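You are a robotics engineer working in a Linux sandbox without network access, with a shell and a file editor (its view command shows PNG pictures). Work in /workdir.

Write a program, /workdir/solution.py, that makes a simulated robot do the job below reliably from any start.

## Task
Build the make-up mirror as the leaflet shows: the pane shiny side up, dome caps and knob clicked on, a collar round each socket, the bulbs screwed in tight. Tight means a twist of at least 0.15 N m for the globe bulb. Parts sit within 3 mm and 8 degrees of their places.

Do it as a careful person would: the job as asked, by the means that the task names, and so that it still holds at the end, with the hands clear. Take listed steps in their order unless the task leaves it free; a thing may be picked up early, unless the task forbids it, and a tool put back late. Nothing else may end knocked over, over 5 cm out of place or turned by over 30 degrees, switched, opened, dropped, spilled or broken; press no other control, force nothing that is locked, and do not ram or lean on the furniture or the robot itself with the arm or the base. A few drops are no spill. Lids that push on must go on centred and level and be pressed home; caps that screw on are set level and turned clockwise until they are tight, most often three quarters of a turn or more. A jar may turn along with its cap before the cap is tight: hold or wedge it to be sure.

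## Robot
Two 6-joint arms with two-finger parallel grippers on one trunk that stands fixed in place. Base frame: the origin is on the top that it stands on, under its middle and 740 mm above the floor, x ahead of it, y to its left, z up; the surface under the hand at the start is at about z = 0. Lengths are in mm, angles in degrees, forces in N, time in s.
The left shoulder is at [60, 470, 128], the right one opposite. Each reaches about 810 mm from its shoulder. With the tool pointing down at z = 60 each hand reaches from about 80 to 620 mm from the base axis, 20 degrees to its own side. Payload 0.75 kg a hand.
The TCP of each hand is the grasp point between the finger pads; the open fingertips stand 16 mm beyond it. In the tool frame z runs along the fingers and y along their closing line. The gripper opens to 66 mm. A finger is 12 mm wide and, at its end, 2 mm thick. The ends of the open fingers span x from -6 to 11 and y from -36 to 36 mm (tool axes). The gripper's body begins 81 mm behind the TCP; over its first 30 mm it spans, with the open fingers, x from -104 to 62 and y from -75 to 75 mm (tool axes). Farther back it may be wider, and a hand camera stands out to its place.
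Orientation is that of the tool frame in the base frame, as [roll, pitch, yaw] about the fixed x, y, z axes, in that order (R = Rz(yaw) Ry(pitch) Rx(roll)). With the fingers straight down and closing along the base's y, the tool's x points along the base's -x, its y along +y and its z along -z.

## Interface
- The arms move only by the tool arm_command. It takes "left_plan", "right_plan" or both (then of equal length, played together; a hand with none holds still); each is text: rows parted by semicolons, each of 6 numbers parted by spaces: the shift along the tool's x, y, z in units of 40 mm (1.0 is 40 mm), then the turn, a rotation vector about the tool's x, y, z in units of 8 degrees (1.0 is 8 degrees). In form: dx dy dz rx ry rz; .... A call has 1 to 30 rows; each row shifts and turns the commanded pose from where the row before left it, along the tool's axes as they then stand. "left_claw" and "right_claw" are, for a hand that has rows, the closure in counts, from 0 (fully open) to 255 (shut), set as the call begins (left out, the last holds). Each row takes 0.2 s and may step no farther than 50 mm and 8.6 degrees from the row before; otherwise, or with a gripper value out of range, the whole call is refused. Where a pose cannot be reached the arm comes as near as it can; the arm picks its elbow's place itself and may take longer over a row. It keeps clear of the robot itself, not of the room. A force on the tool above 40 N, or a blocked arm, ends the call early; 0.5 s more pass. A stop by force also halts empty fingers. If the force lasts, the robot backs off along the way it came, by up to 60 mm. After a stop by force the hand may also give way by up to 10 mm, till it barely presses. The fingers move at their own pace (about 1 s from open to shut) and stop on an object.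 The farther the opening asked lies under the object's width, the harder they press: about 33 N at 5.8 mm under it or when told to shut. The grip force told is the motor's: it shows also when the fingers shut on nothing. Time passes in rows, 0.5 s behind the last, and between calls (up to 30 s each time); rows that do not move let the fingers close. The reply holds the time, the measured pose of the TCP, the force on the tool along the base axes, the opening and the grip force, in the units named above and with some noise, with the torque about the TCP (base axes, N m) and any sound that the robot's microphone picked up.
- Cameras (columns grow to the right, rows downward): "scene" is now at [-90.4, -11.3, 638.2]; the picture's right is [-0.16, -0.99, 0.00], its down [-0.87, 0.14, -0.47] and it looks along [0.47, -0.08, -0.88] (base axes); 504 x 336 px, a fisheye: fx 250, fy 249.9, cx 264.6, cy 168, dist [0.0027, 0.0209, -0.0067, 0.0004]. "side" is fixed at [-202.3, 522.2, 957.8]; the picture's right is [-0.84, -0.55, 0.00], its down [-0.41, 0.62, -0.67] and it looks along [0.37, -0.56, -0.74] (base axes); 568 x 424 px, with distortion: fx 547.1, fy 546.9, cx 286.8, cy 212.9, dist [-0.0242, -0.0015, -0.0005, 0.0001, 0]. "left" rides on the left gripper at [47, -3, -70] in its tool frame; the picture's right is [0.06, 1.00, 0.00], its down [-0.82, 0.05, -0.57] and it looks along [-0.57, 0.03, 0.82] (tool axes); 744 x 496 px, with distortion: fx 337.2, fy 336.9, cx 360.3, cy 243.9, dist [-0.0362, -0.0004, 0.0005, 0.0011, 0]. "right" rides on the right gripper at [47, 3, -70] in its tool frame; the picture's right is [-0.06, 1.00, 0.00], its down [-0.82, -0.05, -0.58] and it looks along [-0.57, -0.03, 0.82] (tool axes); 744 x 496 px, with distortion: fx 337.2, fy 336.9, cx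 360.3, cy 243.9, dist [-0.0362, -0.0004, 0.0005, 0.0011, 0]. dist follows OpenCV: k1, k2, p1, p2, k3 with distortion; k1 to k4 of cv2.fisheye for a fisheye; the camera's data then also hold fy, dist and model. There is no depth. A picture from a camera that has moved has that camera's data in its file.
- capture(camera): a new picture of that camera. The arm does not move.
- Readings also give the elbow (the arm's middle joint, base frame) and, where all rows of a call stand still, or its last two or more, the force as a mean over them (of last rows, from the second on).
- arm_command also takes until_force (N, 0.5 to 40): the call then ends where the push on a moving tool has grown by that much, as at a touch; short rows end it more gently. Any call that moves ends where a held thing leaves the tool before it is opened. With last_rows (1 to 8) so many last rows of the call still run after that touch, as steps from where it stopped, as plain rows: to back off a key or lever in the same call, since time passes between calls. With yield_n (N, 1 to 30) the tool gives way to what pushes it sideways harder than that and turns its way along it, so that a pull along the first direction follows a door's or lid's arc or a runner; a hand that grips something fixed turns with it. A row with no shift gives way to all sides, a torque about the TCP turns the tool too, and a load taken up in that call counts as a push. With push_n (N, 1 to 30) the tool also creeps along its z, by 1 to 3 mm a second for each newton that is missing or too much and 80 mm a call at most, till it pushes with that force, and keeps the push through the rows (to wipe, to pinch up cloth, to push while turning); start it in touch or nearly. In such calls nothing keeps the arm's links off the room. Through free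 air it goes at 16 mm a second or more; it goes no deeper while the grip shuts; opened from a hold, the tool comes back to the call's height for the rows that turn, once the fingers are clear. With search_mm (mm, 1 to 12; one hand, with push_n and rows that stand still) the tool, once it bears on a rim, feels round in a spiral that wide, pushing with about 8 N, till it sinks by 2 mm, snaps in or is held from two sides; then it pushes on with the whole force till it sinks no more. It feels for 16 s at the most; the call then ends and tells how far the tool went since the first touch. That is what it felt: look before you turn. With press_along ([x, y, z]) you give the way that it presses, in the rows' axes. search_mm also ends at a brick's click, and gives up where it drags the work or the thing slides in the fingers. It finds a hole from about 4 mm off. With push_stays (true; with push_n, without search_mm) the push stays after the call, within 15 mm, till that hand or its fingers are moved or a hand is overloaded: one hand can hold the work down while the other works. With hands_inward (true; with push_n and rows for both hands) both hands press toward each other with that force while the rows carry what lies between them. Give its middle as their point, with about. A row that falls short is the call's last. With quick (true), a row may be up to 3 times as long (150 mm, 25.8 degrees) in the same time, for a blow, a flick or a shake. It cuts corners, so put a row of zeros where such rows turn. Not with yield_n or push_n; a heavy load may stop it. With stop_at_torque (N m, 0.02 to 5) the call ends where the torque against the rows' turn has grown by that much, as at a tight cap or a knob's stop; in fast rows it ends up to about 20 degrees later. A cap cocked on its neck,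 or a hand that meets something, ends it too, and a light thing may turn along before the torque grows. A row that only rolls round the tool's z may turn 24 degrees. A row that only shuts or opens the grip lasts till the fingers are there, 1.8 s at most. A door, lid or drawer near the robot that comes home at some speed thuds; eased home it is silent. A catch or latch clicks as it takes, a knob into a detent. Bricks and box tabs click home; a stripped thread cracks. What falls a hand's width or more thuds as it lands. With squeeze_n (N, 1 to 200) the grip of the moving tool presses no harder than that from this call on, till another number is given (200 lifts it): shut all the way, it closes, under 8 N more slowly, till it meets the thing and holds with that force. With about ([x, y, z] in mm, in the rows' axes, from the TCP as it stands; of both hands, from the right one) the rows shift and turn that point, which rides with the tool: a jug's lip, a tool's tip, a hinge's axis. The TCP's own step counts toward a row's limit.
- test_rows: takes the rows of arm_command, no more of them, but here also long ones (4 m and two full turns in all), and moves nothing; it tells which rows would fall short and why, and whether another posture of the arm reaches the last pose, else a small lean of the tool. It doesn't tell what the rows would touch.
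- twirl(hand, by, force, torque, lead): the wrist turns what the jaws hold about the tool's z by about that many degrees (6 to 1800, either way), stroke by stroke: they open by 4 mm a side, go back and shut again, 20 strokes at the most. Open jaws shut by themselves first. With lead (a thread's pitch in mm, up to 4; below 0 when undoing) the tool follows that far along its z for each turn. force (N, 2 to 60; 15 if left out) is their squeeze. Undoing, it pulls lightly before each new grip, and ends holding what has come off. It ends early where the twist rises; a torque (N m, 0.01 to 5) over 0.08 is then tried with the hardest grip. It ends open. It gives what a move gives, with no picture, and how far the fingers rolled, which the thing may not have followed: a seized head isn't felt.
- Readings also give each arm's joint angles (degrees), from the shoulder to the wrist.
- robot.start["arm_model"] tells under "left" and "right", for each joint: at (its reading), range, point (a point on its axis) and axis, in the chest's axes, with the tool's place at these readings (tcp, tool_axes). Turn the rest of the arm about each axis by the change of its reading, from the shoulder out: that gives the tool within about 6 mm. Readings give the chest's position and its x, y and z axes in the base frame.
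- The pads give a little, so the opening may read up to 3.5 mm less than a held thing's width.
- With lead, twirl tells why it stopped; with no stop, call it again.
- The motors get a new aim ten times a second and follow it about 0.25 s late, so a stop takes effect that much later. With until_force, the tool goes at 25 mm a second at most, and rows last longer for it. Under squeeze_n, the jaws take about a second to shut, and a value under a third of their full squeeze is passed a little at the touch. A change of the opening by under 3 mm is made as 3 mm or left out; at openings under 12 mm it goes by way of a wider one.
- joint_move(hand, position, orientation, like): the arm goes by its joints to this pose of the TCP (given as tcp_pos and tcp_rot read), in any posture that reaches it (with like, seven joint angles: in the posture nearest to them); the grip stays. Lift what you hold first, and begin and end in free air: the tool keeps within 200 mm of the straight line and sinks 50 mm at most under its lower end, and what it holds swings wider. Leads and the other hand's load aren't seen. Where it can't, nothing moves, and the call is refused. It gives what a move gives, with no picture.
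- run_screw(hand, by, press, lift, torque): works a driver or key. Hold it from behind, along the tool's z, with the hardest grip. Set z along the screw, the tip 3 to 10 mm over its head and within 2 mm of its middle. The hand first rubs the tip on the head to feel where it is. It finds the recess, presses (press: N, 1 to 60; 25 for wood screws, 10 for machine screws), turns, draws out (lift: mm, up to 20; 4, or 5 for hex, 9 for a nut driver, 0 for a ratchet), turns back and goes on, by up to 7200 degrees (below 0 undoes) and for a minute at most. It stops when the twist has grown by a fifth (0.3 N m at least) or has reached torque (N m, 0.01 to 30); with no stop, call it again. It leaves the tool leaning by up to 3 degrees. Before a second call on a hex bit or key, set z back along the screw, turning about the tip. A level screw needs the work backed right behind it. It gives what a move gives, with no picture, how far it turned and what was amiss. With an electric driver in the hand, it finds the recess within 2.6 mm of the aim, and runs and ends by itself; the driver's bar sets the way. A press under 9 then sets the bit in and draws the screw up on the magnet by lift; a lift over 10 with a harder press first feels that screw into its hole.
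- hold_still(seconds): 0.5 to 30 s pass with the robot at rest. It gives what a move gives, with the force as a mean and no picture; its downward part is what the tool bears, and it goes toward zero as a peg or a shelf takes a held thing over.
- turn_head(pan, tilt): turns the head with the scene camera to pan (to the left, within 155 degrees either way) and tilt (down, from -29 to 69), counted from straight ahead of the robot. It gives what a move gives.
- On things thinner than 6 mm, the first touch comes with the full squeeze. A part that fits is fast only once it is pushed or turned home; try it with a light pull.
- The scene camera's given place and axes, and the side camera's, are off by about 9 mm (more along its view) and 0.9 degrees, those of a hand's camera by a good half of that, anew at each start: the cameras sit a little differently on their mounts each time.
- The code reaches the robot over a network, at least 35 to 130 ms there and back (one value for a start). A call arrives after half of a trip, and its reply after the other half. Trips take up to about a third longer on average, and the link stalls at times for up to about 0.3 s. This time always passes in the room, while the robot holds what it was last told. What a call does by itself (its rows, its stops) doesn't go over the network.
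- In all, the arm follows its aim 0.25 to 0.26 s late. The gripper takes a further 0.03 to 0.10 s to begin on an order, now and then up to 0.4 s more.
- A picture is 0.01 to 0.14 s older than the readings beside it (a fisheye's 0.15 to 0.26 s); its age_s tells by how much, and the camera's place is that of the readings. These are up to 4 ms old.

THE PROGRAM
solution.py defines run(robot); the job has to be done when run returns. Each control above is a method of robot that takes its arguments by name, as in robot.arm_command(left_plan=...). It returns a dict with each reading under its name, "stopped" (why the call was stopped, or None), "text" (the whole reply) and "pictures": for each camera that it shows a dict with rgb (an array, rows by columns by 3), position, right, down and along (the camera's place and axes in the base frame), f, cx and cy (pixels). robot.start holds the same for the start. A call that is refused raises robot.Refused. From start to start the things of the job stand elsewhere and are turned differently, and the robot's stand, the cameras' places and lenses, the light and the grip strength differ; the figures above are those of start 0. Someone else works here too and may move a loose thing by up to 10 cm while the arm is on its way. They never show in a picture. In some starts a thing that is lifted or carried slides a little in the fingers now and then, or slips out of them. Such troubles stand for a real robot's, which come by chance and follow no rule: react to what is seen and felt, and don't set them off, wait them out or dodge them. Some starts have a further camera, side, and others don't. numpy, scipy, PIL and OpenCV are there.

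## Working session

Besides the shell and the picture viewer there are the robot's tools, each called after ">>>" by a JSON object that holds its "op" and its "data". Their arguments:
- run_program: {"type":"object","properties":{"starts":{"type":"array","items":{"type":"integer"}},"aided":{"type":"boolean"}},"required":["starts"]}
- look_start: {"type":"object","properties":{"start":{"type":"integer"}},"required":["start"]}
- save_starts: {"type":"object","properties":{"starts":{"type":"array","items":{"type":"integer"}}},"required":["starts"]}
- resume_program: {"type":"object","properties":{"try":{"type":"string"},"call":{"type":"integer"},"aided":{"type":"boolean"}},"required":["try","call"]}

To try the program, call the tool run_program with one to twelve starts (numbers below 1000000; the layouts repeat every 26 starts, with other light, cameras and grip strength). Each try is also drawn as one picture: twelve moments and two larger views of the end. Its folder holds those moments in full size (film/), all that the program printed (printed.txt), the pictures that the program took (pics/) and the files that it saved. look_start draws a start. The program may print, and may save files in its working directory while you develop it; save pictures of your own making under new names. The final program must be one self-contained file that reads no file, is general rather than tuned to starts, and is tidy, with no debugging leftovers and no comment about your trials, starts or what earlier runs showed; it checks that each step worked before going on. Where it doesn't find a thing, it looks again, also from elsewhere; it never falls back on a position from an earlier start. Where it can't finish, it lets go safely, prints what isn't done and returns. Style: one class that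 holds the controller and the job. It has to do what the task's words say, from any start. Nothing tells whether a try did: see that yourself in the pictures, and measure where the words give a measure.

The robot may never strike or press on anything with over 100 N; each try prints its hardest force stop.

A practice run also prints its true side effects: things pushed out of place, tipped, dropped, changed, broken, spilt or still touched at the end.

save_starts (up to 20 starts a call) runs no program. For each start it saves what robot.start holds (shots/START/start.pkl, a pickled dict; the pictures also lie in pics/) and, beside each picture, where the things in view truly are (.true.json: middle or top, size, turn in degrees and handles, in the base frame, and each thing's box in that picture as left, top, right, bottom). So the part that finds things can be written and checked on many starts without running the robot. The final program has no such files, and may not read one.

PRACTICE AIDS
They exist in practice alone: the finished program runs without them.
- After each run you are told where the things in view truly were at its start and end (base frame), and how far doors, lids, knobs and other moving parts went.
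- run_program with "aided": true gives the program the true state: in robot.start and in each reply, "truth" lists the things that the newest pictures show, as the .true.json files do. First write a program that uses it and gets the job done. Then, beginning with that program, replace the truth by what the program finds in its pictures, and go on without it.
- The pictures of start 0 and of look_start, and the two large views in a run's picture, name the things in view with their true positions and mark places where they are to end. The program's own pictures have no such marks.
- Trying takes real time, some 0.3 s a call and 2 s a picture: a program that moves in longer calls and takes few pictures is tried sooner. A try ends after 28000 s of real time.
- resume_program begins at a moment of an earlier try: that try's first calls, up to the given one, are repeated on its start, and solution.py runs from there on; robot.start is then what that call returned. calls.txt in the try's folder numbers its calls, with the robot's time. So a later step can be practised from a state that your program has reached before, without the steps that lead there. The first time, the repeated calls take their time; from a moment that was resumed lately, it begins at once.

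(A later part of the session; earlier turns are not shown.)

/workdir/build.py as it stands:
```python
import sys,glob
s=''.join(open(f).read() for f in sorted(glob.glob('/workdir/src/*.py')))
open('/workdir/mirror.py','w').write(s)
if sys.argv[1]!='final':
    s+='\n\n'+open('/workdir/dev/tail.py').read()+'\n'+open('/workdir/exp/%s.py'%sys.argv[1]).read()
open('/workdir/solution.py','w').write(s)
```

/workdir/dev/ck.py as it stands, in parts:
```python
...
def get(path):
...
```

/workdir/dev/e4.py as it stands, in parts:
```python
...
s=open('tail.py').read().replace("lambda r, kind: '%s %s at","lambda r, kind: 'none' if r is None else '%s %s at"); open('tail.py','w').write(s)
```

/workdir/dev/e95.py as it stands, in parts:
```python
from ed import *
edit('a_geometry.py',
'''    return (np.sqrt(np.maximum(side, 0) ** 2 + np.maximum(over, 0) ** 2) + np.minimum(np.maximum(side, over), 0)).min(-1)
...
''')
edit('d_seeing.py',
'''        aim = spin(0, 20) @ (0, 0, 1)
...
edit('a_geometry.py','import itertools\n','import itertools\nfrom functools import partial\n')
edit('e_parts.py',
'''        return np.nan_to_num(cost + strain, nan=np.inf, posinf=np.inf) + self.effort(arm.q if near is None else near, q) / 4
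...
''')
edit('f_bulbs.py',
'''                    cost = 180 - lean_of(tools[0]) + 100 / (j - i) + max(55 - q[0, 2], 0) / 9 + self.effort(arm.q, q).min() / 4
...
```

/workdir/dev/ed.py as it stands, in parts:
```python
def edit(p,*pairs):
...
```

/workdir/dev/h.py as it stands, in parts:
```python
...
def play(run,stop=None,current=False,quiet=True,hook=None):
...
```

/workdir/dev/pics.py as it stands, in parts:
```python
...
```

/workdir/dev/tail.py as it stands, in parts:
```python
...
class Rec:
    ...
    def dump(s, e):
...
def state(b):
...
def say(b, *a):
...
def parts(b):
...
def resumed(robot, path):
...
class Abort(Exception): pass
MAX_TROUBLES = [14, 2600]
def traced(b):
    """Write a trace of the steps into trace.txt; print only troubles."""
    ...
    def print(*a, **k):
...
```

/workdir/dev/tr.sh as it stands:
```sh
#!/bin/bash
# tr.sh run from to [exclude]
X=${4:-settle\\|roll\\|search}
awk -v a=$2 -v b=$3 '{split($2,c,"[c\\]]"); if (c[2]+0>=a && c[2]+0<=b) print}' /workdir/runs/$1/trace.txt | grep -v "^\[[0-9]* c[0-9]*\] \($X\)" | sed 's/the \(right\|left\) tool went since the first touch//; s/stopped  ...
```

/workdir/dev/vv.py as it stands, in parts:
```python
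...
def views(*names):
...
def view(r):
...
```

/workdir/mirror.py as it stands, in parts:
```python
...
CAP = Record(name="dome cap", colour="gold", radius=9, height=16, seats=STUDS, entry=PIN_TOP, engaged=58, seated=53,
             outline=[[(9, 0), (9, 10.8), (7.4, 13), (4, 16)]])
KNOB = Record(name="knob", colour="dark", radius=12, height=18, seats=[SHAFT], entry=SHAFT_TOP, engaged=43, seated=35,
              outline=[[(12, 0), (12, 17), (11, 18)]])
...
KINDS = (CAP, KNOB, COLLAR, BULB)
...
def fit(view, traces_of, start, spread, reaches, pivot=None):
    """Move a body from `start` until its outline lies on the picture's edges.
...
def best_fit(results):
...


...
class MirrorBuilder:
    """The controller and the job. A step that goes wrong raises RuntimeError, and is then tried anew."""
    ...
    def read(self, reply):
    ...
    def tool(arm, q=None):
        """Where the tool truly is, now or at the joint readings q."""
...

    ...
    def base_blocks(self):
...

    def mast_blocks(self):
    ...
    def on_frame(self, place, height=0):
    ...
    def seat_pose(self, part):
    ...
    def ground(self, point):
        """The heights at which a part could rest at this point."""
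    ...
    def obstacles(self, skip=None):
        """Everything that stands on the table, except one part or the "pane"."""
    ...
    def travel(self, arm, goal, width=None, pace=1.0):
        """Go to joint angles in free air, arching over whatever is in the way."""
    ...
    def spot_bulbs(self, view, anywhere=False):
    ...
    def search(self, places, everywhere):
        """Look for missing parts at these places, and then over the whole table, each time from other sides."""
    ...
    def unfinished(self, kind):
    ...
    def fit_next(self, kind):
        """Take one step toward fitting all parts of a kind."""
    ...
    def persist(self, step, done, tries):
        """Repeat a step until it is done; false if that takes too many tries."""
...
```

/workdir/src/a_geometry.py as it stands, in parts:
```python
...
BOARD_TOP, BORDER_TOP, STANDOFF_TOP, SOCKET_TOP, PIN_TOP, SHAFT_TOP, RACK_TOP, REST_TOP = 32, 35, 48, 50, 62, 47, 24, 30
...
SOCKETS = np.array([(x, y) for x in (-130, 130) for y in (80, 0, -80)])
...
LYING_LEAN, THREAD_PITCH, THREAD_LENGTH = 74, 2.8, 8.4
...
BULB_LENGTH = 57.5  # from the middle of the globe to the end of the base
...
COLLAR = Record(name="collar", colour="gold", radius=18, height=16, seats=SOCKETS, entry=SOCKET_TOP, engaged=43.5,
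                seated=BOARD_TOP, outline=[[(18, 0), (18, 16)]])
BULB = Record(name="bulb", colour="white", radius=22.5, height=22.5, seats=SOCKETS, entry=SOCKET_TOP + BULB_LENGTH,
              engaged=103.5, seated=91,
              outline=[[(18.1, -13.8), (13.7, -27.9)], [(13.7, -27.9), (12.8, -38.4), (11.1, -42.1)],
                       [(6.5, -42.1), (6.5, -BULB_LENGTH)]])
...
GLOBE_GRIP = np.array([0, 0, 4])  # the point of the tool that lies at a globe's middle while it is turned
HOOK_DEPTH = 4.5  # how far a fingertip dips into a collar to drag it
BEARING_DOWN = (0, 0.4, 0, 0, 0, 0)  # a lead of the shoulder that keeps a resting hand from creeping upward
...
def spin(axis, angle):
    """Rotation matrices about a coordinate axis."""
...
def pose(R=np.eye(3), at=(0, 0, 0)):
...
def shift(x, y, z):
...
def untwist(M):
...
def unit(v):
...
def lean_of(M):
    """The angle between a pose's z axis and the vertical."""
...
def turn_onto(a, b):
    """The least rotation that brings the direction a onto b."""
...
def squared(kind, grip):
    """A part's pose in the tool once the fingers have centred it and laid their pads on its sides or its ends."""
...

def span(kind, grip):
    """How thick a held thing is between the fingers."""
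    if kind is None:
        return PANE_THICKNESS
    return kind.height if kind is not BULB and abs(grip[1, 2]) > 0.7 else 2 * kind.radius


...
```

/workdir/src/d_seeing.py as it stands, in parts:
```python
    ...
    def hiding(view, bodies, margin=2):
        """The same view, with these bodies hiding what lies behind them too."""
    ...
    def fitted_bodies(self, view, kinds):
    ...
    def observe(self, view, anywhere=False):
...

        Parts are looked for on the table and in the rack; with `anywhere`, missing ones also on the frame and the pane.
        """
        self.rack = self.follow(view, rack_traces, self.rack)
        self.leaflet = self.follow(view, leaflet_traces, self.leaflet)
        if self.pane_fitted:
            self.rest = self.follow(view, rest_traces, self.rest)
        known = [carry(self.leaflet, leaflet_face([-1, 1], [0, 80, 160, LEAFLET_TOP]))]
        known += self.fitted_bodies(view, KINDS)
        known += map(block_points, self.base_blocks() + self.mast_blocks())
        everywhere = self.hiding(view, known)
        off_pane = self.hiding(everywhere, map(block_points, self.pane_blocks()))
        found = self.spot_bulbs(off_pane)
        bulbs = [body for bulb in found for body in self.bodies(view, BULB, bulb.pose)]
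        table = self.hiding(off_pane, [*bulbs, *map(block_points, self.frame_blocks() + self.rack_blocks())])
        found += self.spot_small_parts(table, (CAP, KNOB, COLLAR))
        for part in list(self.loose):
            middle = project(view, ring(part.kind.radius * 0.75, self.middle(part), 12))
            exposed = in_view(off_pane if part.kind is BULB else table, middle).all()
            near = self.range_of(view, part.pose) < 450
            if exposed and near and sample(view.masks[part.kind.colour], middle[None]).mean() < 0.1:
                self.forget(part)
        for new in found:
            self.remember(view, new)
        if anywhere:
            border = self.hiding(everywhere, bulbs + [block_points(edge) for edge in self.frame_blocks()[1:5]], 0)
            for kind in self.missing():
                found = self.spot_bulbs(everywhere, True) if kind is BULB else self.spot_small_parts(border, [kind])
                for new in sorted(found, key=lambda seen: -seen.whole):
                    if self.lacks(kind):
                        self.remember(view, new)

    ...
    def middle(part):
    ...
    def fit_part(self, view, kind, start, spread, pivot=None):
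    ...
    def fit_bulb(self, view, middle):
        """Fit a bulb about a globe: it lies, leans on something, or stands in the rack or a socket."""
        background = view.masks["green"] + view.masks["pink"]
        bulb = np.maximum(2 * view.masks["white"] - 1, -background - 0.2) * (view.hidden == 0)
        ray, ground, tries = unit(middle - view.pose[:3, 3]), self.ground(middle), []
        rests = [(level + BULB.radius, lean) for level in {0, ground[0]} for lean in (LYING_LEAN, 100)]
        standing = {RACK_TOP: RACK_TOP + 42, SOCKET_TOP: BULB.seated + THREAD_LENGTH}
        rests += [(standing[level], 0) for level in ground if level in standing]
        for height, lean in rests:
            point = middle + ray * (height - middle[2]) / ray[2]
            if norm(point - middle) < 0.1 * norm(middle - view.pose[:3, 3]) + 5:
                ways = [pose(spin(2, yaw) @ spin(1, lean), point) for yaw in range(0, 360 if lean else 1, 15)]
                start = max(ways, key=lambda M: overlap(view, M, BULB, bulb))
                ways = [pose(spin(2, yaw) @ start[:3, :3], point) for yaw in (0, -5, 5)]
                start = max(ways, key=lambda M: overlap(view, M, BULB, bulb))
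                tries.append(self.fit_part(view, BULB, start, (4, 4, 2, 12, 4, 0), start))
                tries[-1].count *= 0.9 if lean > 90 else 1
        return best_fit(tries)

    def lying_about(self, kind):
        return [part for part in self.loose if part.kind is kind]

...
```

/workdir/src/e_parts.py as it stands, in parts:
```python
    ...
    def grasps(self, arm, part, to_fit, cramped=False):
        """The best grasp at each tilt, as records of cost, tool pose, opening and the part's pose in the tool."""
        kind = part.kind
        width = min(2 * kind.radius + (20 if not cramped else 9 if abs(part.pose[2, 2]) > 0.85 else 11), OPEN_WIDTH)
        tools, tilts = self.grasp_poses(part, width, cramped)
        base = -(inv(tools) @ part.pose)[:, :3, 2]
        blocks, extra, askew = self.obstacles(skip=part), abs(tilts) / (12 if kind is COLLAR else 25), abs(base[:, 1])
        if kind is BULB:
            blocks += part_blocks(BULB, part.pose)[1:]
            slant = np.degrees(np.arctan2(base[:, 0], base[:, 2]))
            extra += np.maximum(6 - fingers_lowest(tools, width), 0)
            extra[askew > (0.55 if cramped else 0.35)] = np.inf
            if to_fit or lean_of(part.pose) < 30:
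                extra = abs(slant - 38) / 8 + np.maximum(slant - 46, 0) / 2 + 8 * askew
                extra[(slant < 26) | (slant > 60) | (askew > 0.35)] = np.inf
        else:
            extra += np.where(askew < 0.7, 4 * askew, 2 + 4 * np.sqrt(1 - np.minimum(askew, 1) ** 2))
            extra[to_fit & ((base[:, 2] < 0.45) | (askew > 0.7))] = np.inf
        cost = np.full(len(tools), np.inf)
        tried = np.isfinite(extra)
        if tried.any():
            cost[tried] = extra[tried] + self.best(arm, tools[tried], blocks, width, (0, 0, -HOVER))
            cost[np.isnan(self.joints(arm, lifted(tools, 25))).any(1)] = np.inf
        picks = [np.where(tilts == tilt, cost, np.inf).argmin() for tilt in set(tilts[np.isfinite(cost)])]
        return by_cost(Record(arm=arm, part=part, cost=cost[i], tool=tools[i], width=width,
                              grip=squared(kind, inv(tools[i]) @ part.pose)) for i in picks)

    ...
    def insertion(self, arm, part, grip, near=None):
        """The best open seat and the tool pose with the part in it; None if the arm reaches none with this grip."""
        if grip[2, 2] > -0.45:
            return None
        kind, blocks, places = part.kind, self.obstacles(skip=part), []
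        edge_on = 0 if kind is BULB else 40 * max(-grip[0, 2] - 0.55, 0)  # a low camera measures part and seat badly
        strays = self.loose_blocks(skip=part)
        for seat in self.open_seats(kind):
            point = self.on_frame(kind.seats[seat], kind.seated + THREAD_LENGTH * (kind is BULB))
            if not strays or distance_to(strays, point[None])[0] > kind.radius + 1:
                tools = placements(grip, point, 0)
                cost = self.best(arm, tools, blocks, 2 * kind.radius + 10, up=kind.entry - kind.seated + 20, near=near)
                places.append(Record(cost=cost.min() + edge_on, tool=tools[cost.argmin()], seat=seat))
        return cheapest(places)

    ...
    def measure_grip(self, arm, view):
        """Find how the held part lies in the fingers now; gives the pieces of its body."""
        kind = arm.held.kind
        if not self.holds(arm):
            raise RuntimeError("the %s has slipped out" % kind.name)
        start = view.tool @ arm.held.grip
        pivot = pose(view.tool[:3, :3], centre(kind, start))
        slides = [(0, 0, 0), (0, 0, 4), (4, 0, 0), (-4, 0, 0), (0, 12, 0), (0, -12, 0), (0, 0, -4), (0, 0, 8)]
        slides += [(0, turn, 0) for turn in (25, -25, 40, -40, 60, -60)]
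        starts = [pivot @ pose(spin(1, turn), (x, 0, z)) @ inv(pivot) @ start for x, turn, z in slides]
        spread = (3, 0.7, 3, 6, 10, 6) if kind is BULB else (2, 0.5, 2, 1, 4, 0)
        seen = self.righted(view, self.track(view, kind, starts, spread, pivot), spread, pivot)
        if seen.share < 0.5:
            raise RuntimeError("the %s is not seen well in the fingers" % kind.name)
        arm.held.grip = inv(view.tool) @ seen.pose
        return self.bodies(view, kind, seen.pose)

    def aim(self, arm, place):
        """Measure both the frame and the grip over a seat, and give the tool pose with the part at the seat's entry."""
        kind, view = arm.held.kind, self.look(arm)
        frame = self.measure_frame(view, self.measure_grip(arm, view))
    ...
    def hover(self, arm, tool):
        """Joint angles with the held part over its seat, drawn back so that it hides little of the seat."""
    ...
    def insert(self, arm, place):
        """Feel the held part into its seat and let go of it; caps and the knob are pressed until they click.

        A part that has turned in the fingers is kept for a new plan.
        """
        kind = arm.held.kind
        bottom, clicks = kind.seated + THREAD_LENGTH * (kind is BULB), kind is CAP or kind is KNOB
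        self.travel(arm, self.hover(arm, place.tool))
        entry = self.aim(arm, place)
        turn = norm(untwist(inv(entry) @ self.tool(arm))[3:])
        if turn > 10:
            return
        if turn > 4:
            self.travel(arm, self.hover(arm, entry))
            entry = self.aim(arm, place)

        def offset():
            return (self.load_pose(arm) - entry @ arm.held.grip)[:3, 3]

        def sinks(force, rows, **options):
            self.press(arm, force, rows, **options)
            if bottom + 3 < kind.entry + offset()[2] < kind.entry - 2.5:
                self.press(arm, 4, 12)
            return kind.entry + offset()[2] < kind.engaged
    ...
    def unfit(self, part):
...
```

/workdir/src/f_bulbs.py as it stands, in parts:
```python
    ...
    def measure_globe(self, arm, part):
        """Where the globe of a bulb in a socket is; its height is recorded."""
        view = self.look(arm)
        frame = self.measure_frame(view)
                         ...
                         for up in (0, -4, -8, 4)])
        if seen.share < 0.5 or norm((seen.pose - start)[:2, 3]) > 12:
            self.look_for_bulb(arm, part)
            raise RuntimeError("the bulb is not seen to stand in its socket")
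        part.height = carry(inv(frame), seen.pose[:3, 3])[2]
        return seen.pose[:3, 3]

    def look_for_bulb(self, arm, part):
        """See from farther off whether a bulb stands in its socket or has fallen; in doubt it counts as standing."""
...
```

View /workdir/tmp/a.png

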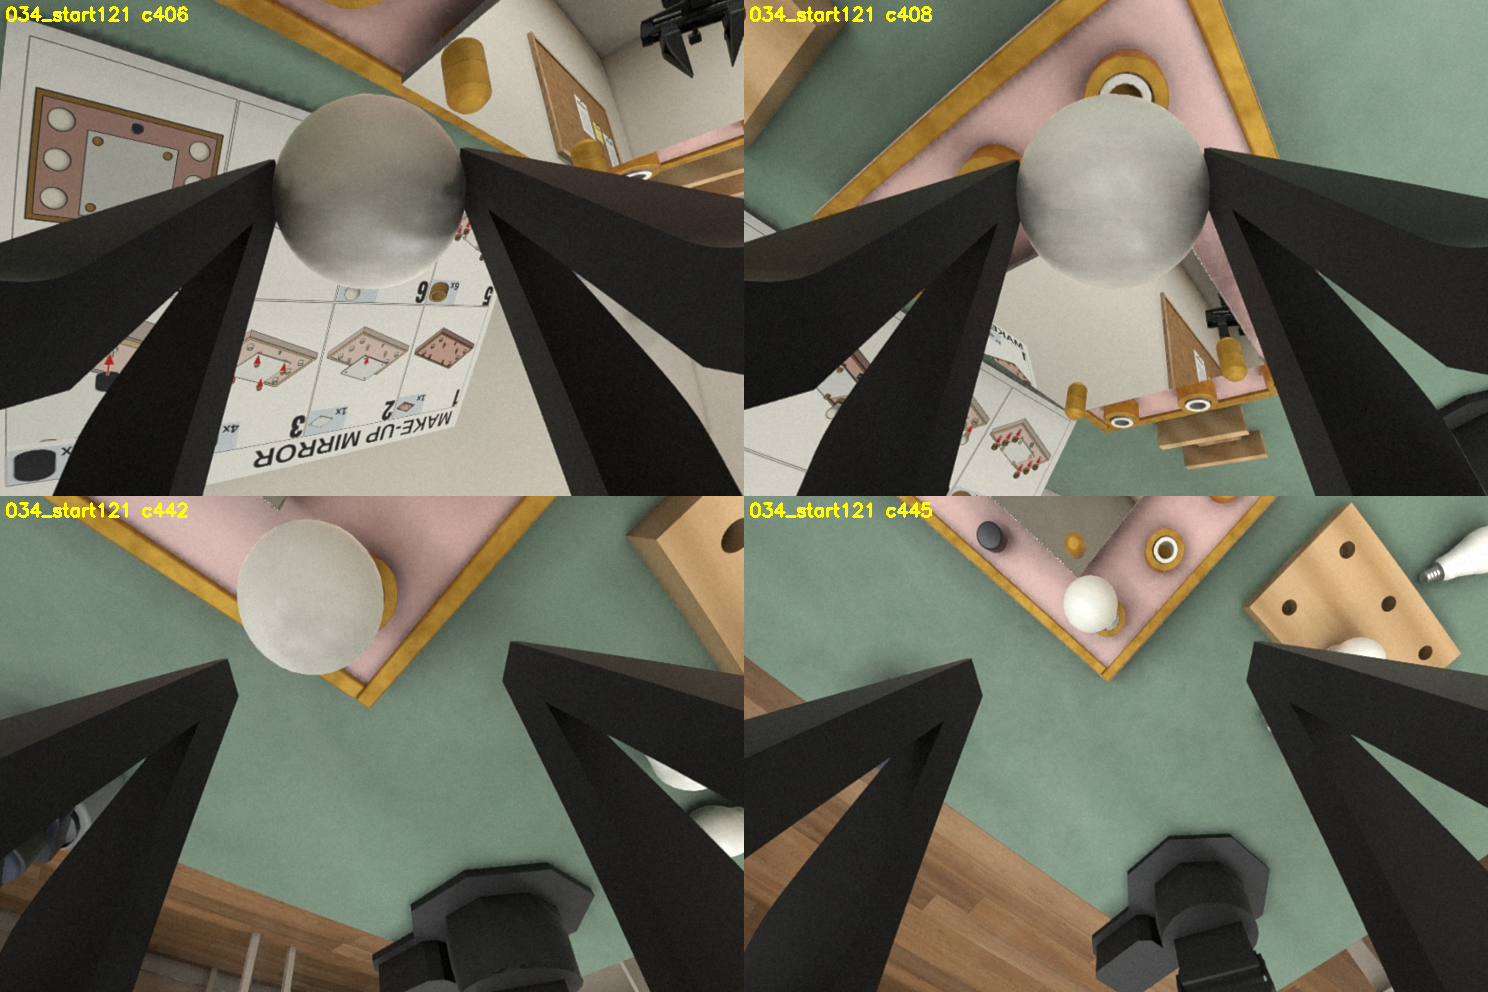

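```bash
cd /workdir/dev; cat > d47.py <<'E'
import glob,re,numpy as np
offs=[];sl=[]
for f in sorted(glob.glob('/workdir/runs/0[23][0-9]*/trace.txt')):
    L=open(f).read().split('\n'); bulb=False; first=False
    for i,l in enumerate(L):
        if 'plan bulb' in l: bulb=True
        if 'screwing_stance' in l: first=True
        m=re.search(r'measure_globe \[(.*?)\] h (\S+)',l)
        if m and first:
            v=np.array(m.group(1).split(),float); offs.append((np.hypot(*v[:2]),float(m.group(2)),f.split('/')[-2],l[:12])); first=False
        m=re.search(r'measure_grip \[(.*?)\] \[(.*?)\]',l)
        if m and bulb:
            v=np.array(m.group(2).split(),float); sl.append((np.degrees(np.arctan2(-v[0],-v[2])),f.split('/')[-2],l[:12]))
print(len(offs),sorted(offs)[-8:]); print(len(sl),[(round(s[0]),)+s[1:] for s in sorted(sl)[:14]]); print(np.percentile([s[0] for s in sl],[1,5,50,95,99]))
E
python d47.py; ls ../exp; cat ../exp/shove.py | head -40
```

```text
558 [(np.float64(1.1275194011634568), 98.8, '023_start78', '[992 c551] m'), (np.float64(1.12769676775275), 99.3, '023_start82', '[1252 c711] '), (np.float64(1.1307077429645558), 100.1, '033_start174', '[1076 c602] '), (np.float64(1.1496521212958293), 99.3, '020_start52', '[2094 c1135]'), (np.float64(1.1684177335182824), 99.8, '026_start40', '[1965 c1081]'), (np.float64(1.1871394189394942), 100.0, '023_start85', '[930 c527] m'), (np.float64(1.192057045614848), 100.0, '020_start59', '[959 c562] m'), (np.float64(1.1970797801316335), 99.9, '022_start69', '[1200 c658] ')]
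822 [(-110, '023_start82', '[1362 c770] '), (-103, '022_start66', '[1505 c827] '), (-102, '026_start40', '[1642 c908] '), (-102, '033_start118', '[1450 c823] '), (-102, '027_start45', '[1766 c956] '), (-101, '028_start87', '[1365 c720] '), (-95, '032_start105', '[1172 c643] '), (-95, '026_start29', '[1589 c852] '), (-94, '034_start133', '[1232 c678] '), (-94, '023_start81', '[1325 c718] '), (-94, '032_start109', '[1430 c785] '), (-94, '034_start131', '[1180 c651] '), (-94, '032_start107', '[1311 c700] '), (-89, '022_start62', '[1329 c745] ')]
[-94.29488816 -71.75414547  38.92754359  88.85246586 112.64556937]
collars.py
drag.py
drops.py
full.py
ins.py
keep.py
pane.py
prep.py
probe.py
res.py
screw.py
search.py
shove.py
def run(robot):
    b = MirrorBuilder(Rec(robot)); log = traced(b)
    plan, plans, budget = MirrorBuilder.plan, MirrorBuilder.drag_plans, {k.name: 2 for k in KINDS}
    def none_first(s, kind):
        if budget[kind.name]:
            budget[kind.name] -= 1; return None
        return plan(s, kind)
    def logged(s, part, length):
        r = [p for p in plans(s, part, length) if p.width != OPEN_WIDTH]; p = cheapest(r)
        if p: log('drag plan', part.kind.name, part.pose[:3, 3], p.arm.name, p.width, p.slack, p.way, p.cost, 180 - lean_of(p.tool))
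        return r
    MirrorBuilder.plan, MirrorBuilder.drag_plans = none_first, logged
    try: b.build()
    except Abort: pass
    except Exception: traceback.print_exc()
```

```bash
cd /workdir/dev; cp -r ../src ../src_v5; python - <<'E'
from ed import *
edit('a_geometry.py','''HOOK_DEPTH = 4.5''','''BASE_IN_SIGHT = 12  # the least slant at which a held bulb's base shows beside its globe
HOOK_DEPTH = 4.5''','''def span(kind, grip):''','''def slant_of(grip):
    """How far a held bulb's base points from the way of the fingers toward the camera's side."""
    return np.degrees(np.arctan2(-grip[..., 0, 2], -grip[..., 2, 2]))


def span(kind, grip):''')
edit('e_parts.py','''        base = -(inv(tools) @ part.pose)[:, :3, 2]
        blocks, extra, askew = self.obstacles(skip=part), abs(tilts) / (12 if kind is COLLAR else 25), abs(base[:, 1])
''','''        grips, blocks = inv(tools) @ part.pose, self.obstacles(skip=part)
        extra, askew = abs(tilts) / (12 if kind is COLLAR else 25), abs(grips[:, 1, 2])
''','''            slant = np.degrees(np.arctan2(base[:, 0], base[:, 2]))
''','''            slant = slant_of(grips)
''','''((base[:, 2] < 0.45) | (askew > 0.7))''','''((grips[:, 2, 2] > -0.45) | (askew > 0.7))''',
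'''grip=squared(kind, inv(tools[i]) @ part.pose)) for i in picks)''','''grip=squared(kind, grips[i])) for i in picks)''',
'''        if grip[2, 2] > -0.45:
            return None
''','''        if grip[2, 2] > -0.45 or part.kind is BULB and slant_of(grip) < BASE_IN_SIGHT:
            return None
''','''        arm.held.grip = inv(view.tool) @ seen.pose
        return self.bodies''','''        arm.held.grip = inv(view.tool) @ seen.pose
        if kind is BULB and abs(slant_of(arm.held.grip)) < BASE_IN_SIGHT:  # the base is somewhere behind the globe
            arm.held.grip = pose(spin(1, 165), arm.held.grip[:3, 3])
        return self.bodies''','''        self.travel(arm, self.hover(arm, place.tool))
        entry = self.aim(arm, place)
        turn = norm(untwist(inv(entry) @ self.tool(arm))[3:])
        if turn > 10:
            return
        if turn > 4:
            self.travel(arm, self.hover(arm, entry))
            entry = self.aim(arm, place)
''','''        entry = place.tool
        for _ in range(2):
            self.travel(arm, self.hover(arm, entry))
            entry = self.aim(arm, place)
            turn = norm(untwist(inv(entry) @ self.tool(arm))[3:])
            if turn > 10:
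                return
            if turn < 4:
                break
''')
edit('d_seeing.py','''        """Fit a bulb about a globe: it lies, leans on something, or stands in the rack or a socket."""''',
'''        """Fit a bulb about a globe: it lies, rests on something, stands in the rack, or stands or leans in a socket."""''',
'''        ray, ground, tries = unit(middle - view.pose[:3, 3]), self.ground(middle), []
        rests = [(level + BULB.radius, lean) for level in {0, ground[0]} for lean in (LYING_LEAN, 100)]
        standing = {RACK_TOP: RACK_TOP + 42, SOCKET_TOP: BULB.seated + THREAD_LENGTH}
        rests += [(standing[level], 0) for level in ground if level in standing]
        for height, lean in rests:
            point = middle + ray * (height - middle[2]) / ray[2]
            if norm(point - middle) < 0.1 * norm(middle - view.pose[:3, 3]) + 5:
''','''        ray, ground, tries = unit(middle - view.pose[:3, 3]), self.ground(middle)[0], []
        doubt = 0.1 * norm(middle - view.pose[:3, 3]) + 5
        start = self.in_socket(middle)
        if lean_of(start) < 35 and norm(start[:3, 3] - middle) < doubt:
            tries.append(self.fit_part(view, BULB, start, (4, 4, 2, 2, 2, 0), start))
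        rests = [(level + BULB.radius, lean) for level in {0, ground} for lean in (LYING_LEAN, 100)]
        for height, lean in rests + [(RACK_TOP + 42, 0)] * (ground == RACK_TOP):
            point = middle + ray * (height - middle[2]) / ray[2]
            if norm(point - middle) < doubt:
''','''    def lying_about(self, kind):''','''    def in_socket(self, middle):
        """The pose of a bulb that has its base in the nearest socket and its globe toward this point."""
        feet = np.array([self.on_frame(socket, SOCKET_TOP - THREAD_LENGTH) for socket in SOCKETS])
        foot = feet[norm(feet - middle, axis=1).argmin()]
        return pose(turn_onto(np.array([0, 0, 1]), unit(middle - foot)), foot) @ shift(0, 0, BULB_LENGTH)

    def lying_about(self, kind):''')
edit('f_bulbs.py','''        if seen.share < 0.5 or norm((seen.pose - start)[:2, 3]) > 12:
            self.look_for_bulb(arm, part)
            raise RuntimeError("the bulb is not seen to stand in its socket")
''','''        if seen.share < 0.5:
            self.look_for_bulb(arm, part)
            raise RuntimeError("the bulb is not seen to stand in its socket")
        if norm((seen.pose - start)[:2, 3]) > 5:
            self.unfit(part)
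            self.loose.append(Record(kind=BULB, pose=self.in_socket(seen.pose[:3, 3]), doubt=500))
            raise RuntimeError("the bulb leans in its socket")
''')
E
cd ..; python build.py full; cat exp/res.py; cat dev/ck.py; cd dev; cat > d48.py <<'E'
from h import *
def hook(m,box):
    f=m.MirrorBuilder.look_for_bulb
    def g(s,arm,part):
        f(s,arm,part); print('LFB',[(p.pose[:3,3].round(),m.lean_of(p.pose).round(),round(p.share,2),round(p.whole,2)) for p in s.lying_about(m.BULB) if hasattr(p,'share')],[p.seat for p in s.fitted if p.kind is m.BULB])
    m.MirrorBuilder.look_for_bulb=g
box=play('034_start121',stop=446,current=True,quiet=False,hook=hook); print(box.end,box.R.n)
E
OMP_NUM_THREADS=1 python d48.py
```

```text
def run(robot):
    b = resumed(robot, '028_start88/c588'); traced(b); arm = b.left
    try:
        place = b.insertion(arm, arm.held, arm.held.grip); b.insert(arm, place); say(b, 'inserted')
        b.persist(lambda: b.fit_next(BULB), lambda: not b.unfinished(BULB), 30); say(b, b.unfinished(BULB))
    except Abort: pass
    except Exception: traceback.print_exc()
import sys,types,pickle,time; sys.path[:0]=['/workdir/tmp','/workdir']
m=types.ModuleType('m'); exec(compile(open('/workdir/mirror.py').read()+'\n'+open('/workdir/dev/tail.py').read(),'mirror.py','exec'),vars(m))
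globals().update({k:v for k,v in vars(m).items() if not k.startswith('__')})
def get(path):
    b=object.__new__(m.MirrorBuilder); m.restore(b,'/workdir/runs/'+path+'.ck'); b.left,b.right=b.arms; return b
tilt=lambda T:180-lean_of(T)
[c407] the right arm fell short of its goal
[c407] the right arm fell short of its goalTraceback (most recent call last):
  File "/workdir/dev/d48.py", line 7, in <module>
    box=play('034_start121',stop=446,current=True,quiet=False,hook=hook); print(box.end,box.R.n)
                                                                                ^^^^^^^
AttributeError: 'types.SimpleNamespace' object has no attribute 'end'
```

```bash
cd /workdir/dev; cat > mkck.py <<'E'
"""mkck.py run call ... : checkpoints of the program's state after these calls (replayed with the run's own code)"""
from h import *
run=sys.argv[1]
for n in map(int,sys.argv[2:]):
    box=play(run,stop=n+1); m=box.m; b=box.b
    class P(pickle.Pickler):
        def persistent_id(s,o):
            for i,k in enumerate(m.KINDS):
                if o is k: return i
    P(open(f'/workdir/runs/{run}/c{n}.ck','wb')).dump(m.state(b)); print(n,box.end,m.parts(b),[a.held is not None for a in b.arms],len(b.fitted))
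E
OMP_NUM_THREADS=1 python mkck.py 034_start121 404 440; sed -n '402,408p;438,443p' ../runs/034_start121/calls.txt | cut -c1-100
cat > ../exp/res.py <<'E'
def run(robot):
    b = resumed(robot, '034_start121/c440'); traced(b); MAX_TROUBLES[0] = 6
    try:
        b.persist(lambda: b.fit_next(BULB), lambda: b.unfinished(BULB) < 6, 30); say(b, b.unfinished(BULB))
    except Abort: pass
    except Exception: traceback.print_exc()
E
cd ..; python build.py res
```

```text
404 end bulb(307,-369,23|67) bulb(564,-346,22|67) bulb(389,-314,66|1) bulb(621,-472,21|69) bulb(287,-478,24|79) [False, True] 11
440 end bulb(307,-369,23|67) bulb(564,-346,22|67) bulb(389,-314,66|1) bulb(621,-472,21|69) bulb(287,-478,24|79) [False, False] 12
402 697.7 s arm_command
403 699.4 s arm_command
404 701.7 s arm_command
405 706.0 s arm_command
406 706.1 s capture
407 709.1 s arm_command
408 709.1 s capture
438 758.9 s arm_command
439 759.9 s arm_command
440 761.5 s arm_command
441 767.1 s arm_command
442 767.1 s capture
443 768.8 s arm_command
```

>>> {"op": "resume_program", "data": {"try": "034_start121", "call": 440}}

```text
start 121: the program ran to its end; ended at 812 s after 35 calls; force stops 0; side effects: none; picture: runs/035_start121/film.png
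truly, at the start (base frame, mm): mirror frame middle [338.0, 16.0, 31.0], turned -90.0 degrees; mirror pane middle [383.0, 312.0, 33.0], turned -91.0 degrees; socket collar middle [429.0, -504.0, 8.0], turned -123.0 degrees; socket collar middle [238.0, -347.0, 8.0], turned -74.0 degrees; socket collar middle [201.0, -444.0, 8.0], turned 105.0 degrees; socket collar middle [156.0, -284.0, 8.0], turned -143.0 degrees; socket collar middle [126.0, -201.0, 8.0], turned 23.0 degrees; socket collar middle [264.0, -268.0, 8.0], turned 159.0 degrees; dome cap middle [131.0, 269.0, 8.0], turned 37.0 degrees; dome cap middle [259.0, 370.0, 8.0], turned 57.0 degrees; dome cap middle [126.0, 7.0, 8.0], turned -104.0 degrees; dome cap middle [159.0, 132.0, 8.0], turned 144.0 degrees; dimmer knob middle [187.0, 460.0, 9.0], turned 24.0 degrees; globe bulb middle [552.0, -346.0, 18.0], turned 163.0 degrees; globe bulb middle [393.0, -320.0, 48.0], turned -90.0 degrees; globe bulb middle [303.0, -497.0, 18.0], turned -50.0 degrees
truly, at the end (base frame, mm): mirror frame middle [338.0, 16.0, 31.0], turned -90.0 degrees; mirror pane middle [357.0, 17.0, 51.0], turned -90.0 degrees; socket collar middle [339.0, -113.0, 40.0], turned -70.0 degrees; socket collar middle [259.0, -113.0, 40.0], turned -44.0 degrees; socket collar middle [338.0, 146.0, 40.0], turned 6.0 degrees; socket collar middle [419.0, -113.0, 40.0], turned -163.0 degrees; socket collar middle [258.0, 147.0, 40.0], turned -106.0 degrees; socket collar middle [419.0, 146.0, 40.0], turned -97.0 degrees; dome cap middle [286.0, -50.0, 61.0], turned 156.0 degrees; dome cap middle [285.0, 82.0, 61.0], turned 27.0 degrees; dome cap middle [428.0, -49.0, 61.0], turned 2.0 degrees; dome cap middle [427.0, 83.0, 61.0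], turned -156.0 degrees; dimmer knob middle [240.0, 16.0, 44.0], turned 159.0 degrees; globe bulb middle [552.0, -346.0, 18.0], turned 163.0 degrees; globe bulb middle [393.0, -320.0, 48.0], turned -90.0 degrees; globe bulb middle [303.0, -497.0, 18.0], turned -50.0 degrees
[c5] the bulb is not seen to stand in its socket
[c10] the bulb is not seen to stand in its socket
```

```bash
cd /workdir/dev; cat > d48.py <<'E'
from h import *
import ck
box=play('034_start121',stop=446); old=box.m; m=ck.m
b=ck.get('034_start121/c440'); b.frame=box.b.frame
for v in box.views[-2:]:
    print('view',v.n); part=b.fitted[-1]
    start=b.seat_pose(part)
    for dx,dy in (0,0),(12,0),(-12,0),(0,12),(0,-12):
        s=m.fit(v,m.body_traces,m.pose(at=(dx,dy,0))@start,(6,6,3,0,0,0),(20,10,6,3,2,2)); print((s.pose-start)[:3,3].round(1),round(s.share,2),round(s.whole,2))
    b.unfit(part)
    fb=m.MirrorBuilder.fit_bulb
    def fb2(s,view,mid):
        r=fb(s,view,mid); print('  fit_bulb',(mid-start[:3,3]).round(1),r.count,r.share,r.whole,r.count and m.lean_of(r.pose)); return r
    m.MirrorBuilder.fit_bulb=fb2
    f=b.spot_bulbs(v,True); print([((p.pose-start)[:3,3].round(),m.lean_of(p.pose).round(),round(p.share,2),round(p.whole,2)) for p in f])
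    m.MirrorBuilder.fit_bulb=fb
    b.fitted.append(part)
E
OMP_NUM_THREADS=1 python d48.py
```

```text
view 442
[0. 0. 0.] 0 0
[10.7 -1.6 -0.6] 0.06 0.06
[-7.1  7.9 -2.9] 0.08 0.08
[-1.2 17.8 -1.3] 1.0 1.0
[  0. -12.   0.] 0 0
  fit_bulb [-1.2 17.8 -1.3] 63 0.984375 0.984375 17.539895412133667
[(array([-1., 18., -1.]), np.float64(18.0), np.float64(0.98), np.float64(0.98))]
view 445
[-1.  17.7 -1.3] 0.92 0.92
[ 8.6 -4.8  0.3] 0.25 0.25
[-9.6 -4.8  0.4] 0.23 0.23
[-1.  17.7 -1.4] 0.94 0.94
[ -9.2 -15.3   1. ] 0.27 0.27
  fit_bulb [-1.  17.8 -2.9] 58 0.9354838709677419 0.9354838709677419 18.86096426466568
  fit_bulb [-1.1 17.8 -3. ] 58 0.9354838709677419 0.9354838709677419 18.941954170903333
[(array([-1., 18., -2.]), np.float64(19.0), np.float64(0.94), np.float64(0.94))]
```

```bash
cd /workdir/dev; python - <<'E'
from ed import *
edit('f_bulbs.py','''        if seen.share < 0.5:
            self.look_for_bulb(arm, part)
''','''        if seen.share < 0.5:
            seen = best_fit([bulb for bulb in self.spot_bulbs(view, True) if norm((bulb.pose - start)[:3, 3]) < 35])
        if seen.share < 0.5:
            self.look_for_bulb(arm, part)
''')
edit('d_seeing.py','''        known += self.fitted_bodies(view, KINDS)
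        known += map(block_points, self.base_blocks() + self.mast_blocks())
        everywhere = self.hiding(view, known)
''','''        known += map(block_points, self.base_blocks() + self.mast_blocks())
        for_bulbs = self.hiding(view, known + self.fitted_bodies(view, [BULB]))
        everywhere = self.hiding(for_bulbs, self.fitted_bodies(view, (CAP, KNOB, COLLAR)))
''','''found = self.spot_bulbs(everywhere, True) if kind is BULB''','''found = self.spot_bulbs(for_bulbs, True) if kind is BULB''')
E
cd ..; python build.py res
```

```text
(no output)
```

>>> {"op": "resume_program", "data": {"try": "034_start121", "call": 440}}

```text
start 121: the program ran to its end; ended at 863 s after 50 calls; force stops 0; side effects: none; picture: runs/036_start121/film.png
truly, at the start (base frame, mm): mirror frame middle [338.0, 16.0, 31.0], turned -90.0 degrees; mirror pane middle [383.0, 312.0, 33.0], turned -91.0 degrees; socket collar middle [429.0, -504.0, 8.0], turned -123.0 degrees; socket collar middle [238.0, -347.0, 8.0], turned -74.0 degrees; socket collar middle [201.0, -444.0, 8.0], turned 105.0 degrees; socket collar middle [156.0, -284.0, 8.0], turned -143.0 degrees; socket collar middle [126.0, -201.0, 8.0], turned 23.0 degrees; socket collar middle [264.0, -268.0, 8.0], turned 159.0 degrees; dome cap middle [131.0, 269.0, 8.0], turned 37.0 degrees; dome cap middle [259.0, 370.0, 8.0], turned 57.0 degrees; dome cap middle [126.0, 7.0, 8.0], turned -104.0 degrees; dome cap middle [159.0, 132.0, 8.0], turned 144.0 degrees; dimmer knob middle [187.0, 460.0, 9.0], turned 24.0 degrees; globe bulb middle [552.0, -346.0, 18.0], turned 163.0 degrees; globe bulb middle [393.0, -320.0, 48.0], turned -90.0 degrees; globe bulb middle [303.0, -497.0,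 18.0], turned -50.0 degrees
truly, at the end (base frame, mm): mirror frame middle [338.0, 16.0, 31.0], turned -90.0 degrees; mirror pane middle [357.0, 17.0, 51.0], turned -90.0 degrees; socket collar middle [339.0, -113.0, 40.0], turned -70.0 degrees; socket collar middle [259.0, -113.0, 40.0], turned -44.0 degrees; socket collar middle [338.0, 146.0, 40.0], turned 6.0 degrees; socket collar middle [419.0, -113.0, 40.0], turned -162.0 degrees; socket collar middle [258.0, 147.0, 40.0], turned -106.0 degrees; socket collar middle [419.0, 146.0, 40.0], turned -97.0 degrees; dome cap middle [286.0, -50.0, 61.0], turned 156.0 degrees; dome cap middle [285.0, 82.0, 61.0], turned 27.0 degrees; dome cap middle [428.0, -49.0, 61.0], turned 2.0 degrees; dome cap middle [427.0, 83.0, 61.0], turned -156.0 degrees; dimmer knob middle [240.0, 16.0, 44.0], turned 159.0 degrees; globe bulb middle [552.0, -346.0, 18.0], turned 163.0 degrees; globe bulb middle [393.0, -320.0, 48.0], turned -90.0 degrees; globe bulb middle [303.0, -497.0, 18.0], turned -50.0 degrees
[c2] the bulb leans in its socket
[c50] [863 c50 p6] 5
```

```bash
cd /workdir; W=150 dev/tr.sh 036_start121 0 50 | cut -c1-150; sed -i 's/c440/c404/' exp/res.py; python build.py res
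```

```text
[c0] checkpoint step0
[c0] screwing_stance right seat 5 cost 3.2 -160..160
[c2] measure_frame [335.37 23.14 -0.06] -89.92
[c2] !! the bulb leans in its socket
[c3] plan bulb right at [254. -90. 96.] lean 18 tilt 16 cost 2.0 
[c9] pick True w 43.3
[c11] track n 61 share 0.76 z 129.3 lean 2.1
[c11] measure_grip [3.69 0.05 6.5 ] [-0.54 0.02 -0.84]
[c11] measure_frame [334.51 22.18 -0.19] -90.03
[c17] press 3 [ 1.02 0.98 102.51] F [1.19 2.42 6.08] w 43.3 
[c18] press 4 [ 0.82 0.32 99.51] F [0.34 0.3 8.42] w 43.3 
[c20] insert DONE seat 4
[c20] screwing_stance right seat 4 cost 3.5 -160..160
[c22] measure_frame [335.04 23.25 -0.05] -89.99
[c22] measure_globe [ 0.44 -0.02 99.78] h 100.0
[c24] measure_frame [335.16 22.94 0.04] -90.07
[c24] measure_globe [ 0.38 0.12 99.87] h 99.8
[c46] tighten True -38.3 [0.03, -0.04, 0.32]
[c49] measure_frame [335.1 22.95 0.28] -89.95
[c49] measure_globe [ 0.23 0.04 91.74] h 91.6
[c50] screw_in DONE
[c50] !! [863 c50 p6] 5
```

>>> {"op": "resume_program", "data": {"try": "034_start121", "call": 404}}

```text
start 121: the program ran to its end; ended at 842 s after 73 calls; force stops 0; side effects: none; picture: runs/037_start121/film.png
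truly, at the start (base frame, mm): mirror frame middle [338.0, 16.0, 31.0], turned -90.0 degrees; mirror pane middle [383.0, 312.0, 33.0], turned -91.0 degrees; socket collar middle [429.0, -504.0, 8.0], turned -123.0 degrees; socket collar middle [238.0, -347.0, 8.0], turned -74.0 degrees; socket collar middle [201.0, -444.0, 8.0], turned 105.0 degrees; socket collar middle [156.0, -284.0, 8.0], turned -143.0 degrees; socket collar middle [126.0, -201.0, 8.0], turned 23.0 degrees; socket collar middle [264.0, -268.0, 8.0], turned 159.0 degrees; dome cap middle [131.0, 269.0, 8.0], turned 37.0 degrees; dome cap middle [259.0, 370.0, 8.0], turned 57.0 degrees; dome cap middle [126.0, 7.0, 8.0], turned -104.0 degrees; dome cap middle [159.0, 132.0, 8.0], turned 144.0 degrees; dimmer knob middle [187.0, 460.0, 9.0], turned 24.0 degrees; globe bulb middle [552.0, -346.0, 18.0], turned 163.0 degrees; globe bulb middle [393.0, -320.0, 48.0], turned -90.0 degrees; globe bulb middle [303.0, -497.0, 18.0], turned -50.0 degrees
truly, at the end (base frame, mm): mirror frame middle [338.0, 16.0, 31.0], turned -90.0 degrees; mirror pane middle [356.0, 16.0, 51.0], turned -90.0 degrees; socket collar middle [339.0, -114.0, 40.0], turned -70.0 degrees; socket collar middle [258.0, -115.0, 40.0], turned -44.0 degrees; socket collar middle [337.0, 146.0, 40.0], turned 6.0 degrees; socket collar middle [419.0, -114.0, 40.0], turned -162.0 degrees; socket collar middle [257.0, 146.0, 40.0], turned -107.0 degrees; socket collar middle [418.0, 146.0, 40.0], turned -97.0 degrees; dome cap middle [285.0, -51.0, 61.0], turned 156.0 degrees; dome cap middle [285.0, 81.0, 61.0], turned 27.0 degrees; dome cap middle [427.0, -50.0, 61.0], turned 2.0 degrees; dome cap middle [427.0, 82.0, 61.0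], turned -156.0 degrees; dimmer knob middle [240.0, 15.0, 44.0], turned 159.0 degrees; globe bulb middle [552.0, -346.0, 18.0], turned 163.0 degrees; globe bulb middle [259.0, -115.0, 74.0], turned -55.0 degrees; globe bulb middle [303.0, -497.0, 18.0], turned -50.0 degrees
[c2] the bulb is not seen well in the fingers
[c73] [842 c73 p9] 5
```

```bash
cd /workdir; W=150 dev/tr.sh 037_start121 0 75 | cut -c1-150; cd dev; python pics.py 037_start121:2 037_start121:5 037_start121:8 037_start121:30
```

```text
[c0] checkpoint step0
[c2] track n 35 share 0.42 z 134.5 lean 14.4
[c2] !! the bulb is not seen well in the fingers
[c5] track n 49 share 0.91 z 126.6 lean 33.9
[c5] measure_grip [-0.61 -0.04 12.56] [ 0.26 0. -0.97]
[c5] measure_frame [333.8 22.51 -0.11] -90.06
[c5] insert DONE seat 1
[c8] track n 43 share 0.84 z 60.0 lean 74.1
[c8] measure_grip [-0.68 -0.01 12.69] [ 0.27 -0.01 -0.96]
[c11] press 1.5 [ 57.77 -452.19 30.5 ] F [-0.55 0.21 2.9 ] w 43.3 
[c14] plan bulb right at [ 389. -314. 66.] lean 1 tilt 40 cost 1.7 
[c20] pick True w 43.3
[c22] track n 64 share 0.89 z 128.5 lean 0.1
[c22] measure_grip [3.96 0. 6.86] [-0.61 0. -0.8 ]
[c22] measure_frame [333.8 22.51 0. ] -90.06
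[c32] press 3 [ 1.37 0.16 99.9 ] F [3.9 7.58 7.61] w 43.3 
[c34] insert DONE seat 5
[c34] screwing_stance right seat 5 cost 3.6 -160..160
[c37] measure_frame [334.48 22.32 -0.04] -89.93
[c37] measure_globe [ 0.41 0.17 100.16] h 100.2
[c39] measure_frame [334.38 22.43 0. ] -89.88
[c39] measure_globe [ 0.49 0.17 100.2 ] h 100.2
[c69] tighten True -43.5 [-0.27, 0.32, 0.32]
[c72] measure_frame [334.64 22.35 0.43] -89.92
[c72] measure_globe [ 0.04 -0.14 91.89] h 91.9
[c73] screw_in DONE
[c73] !! [842 c73 p9] 5
```

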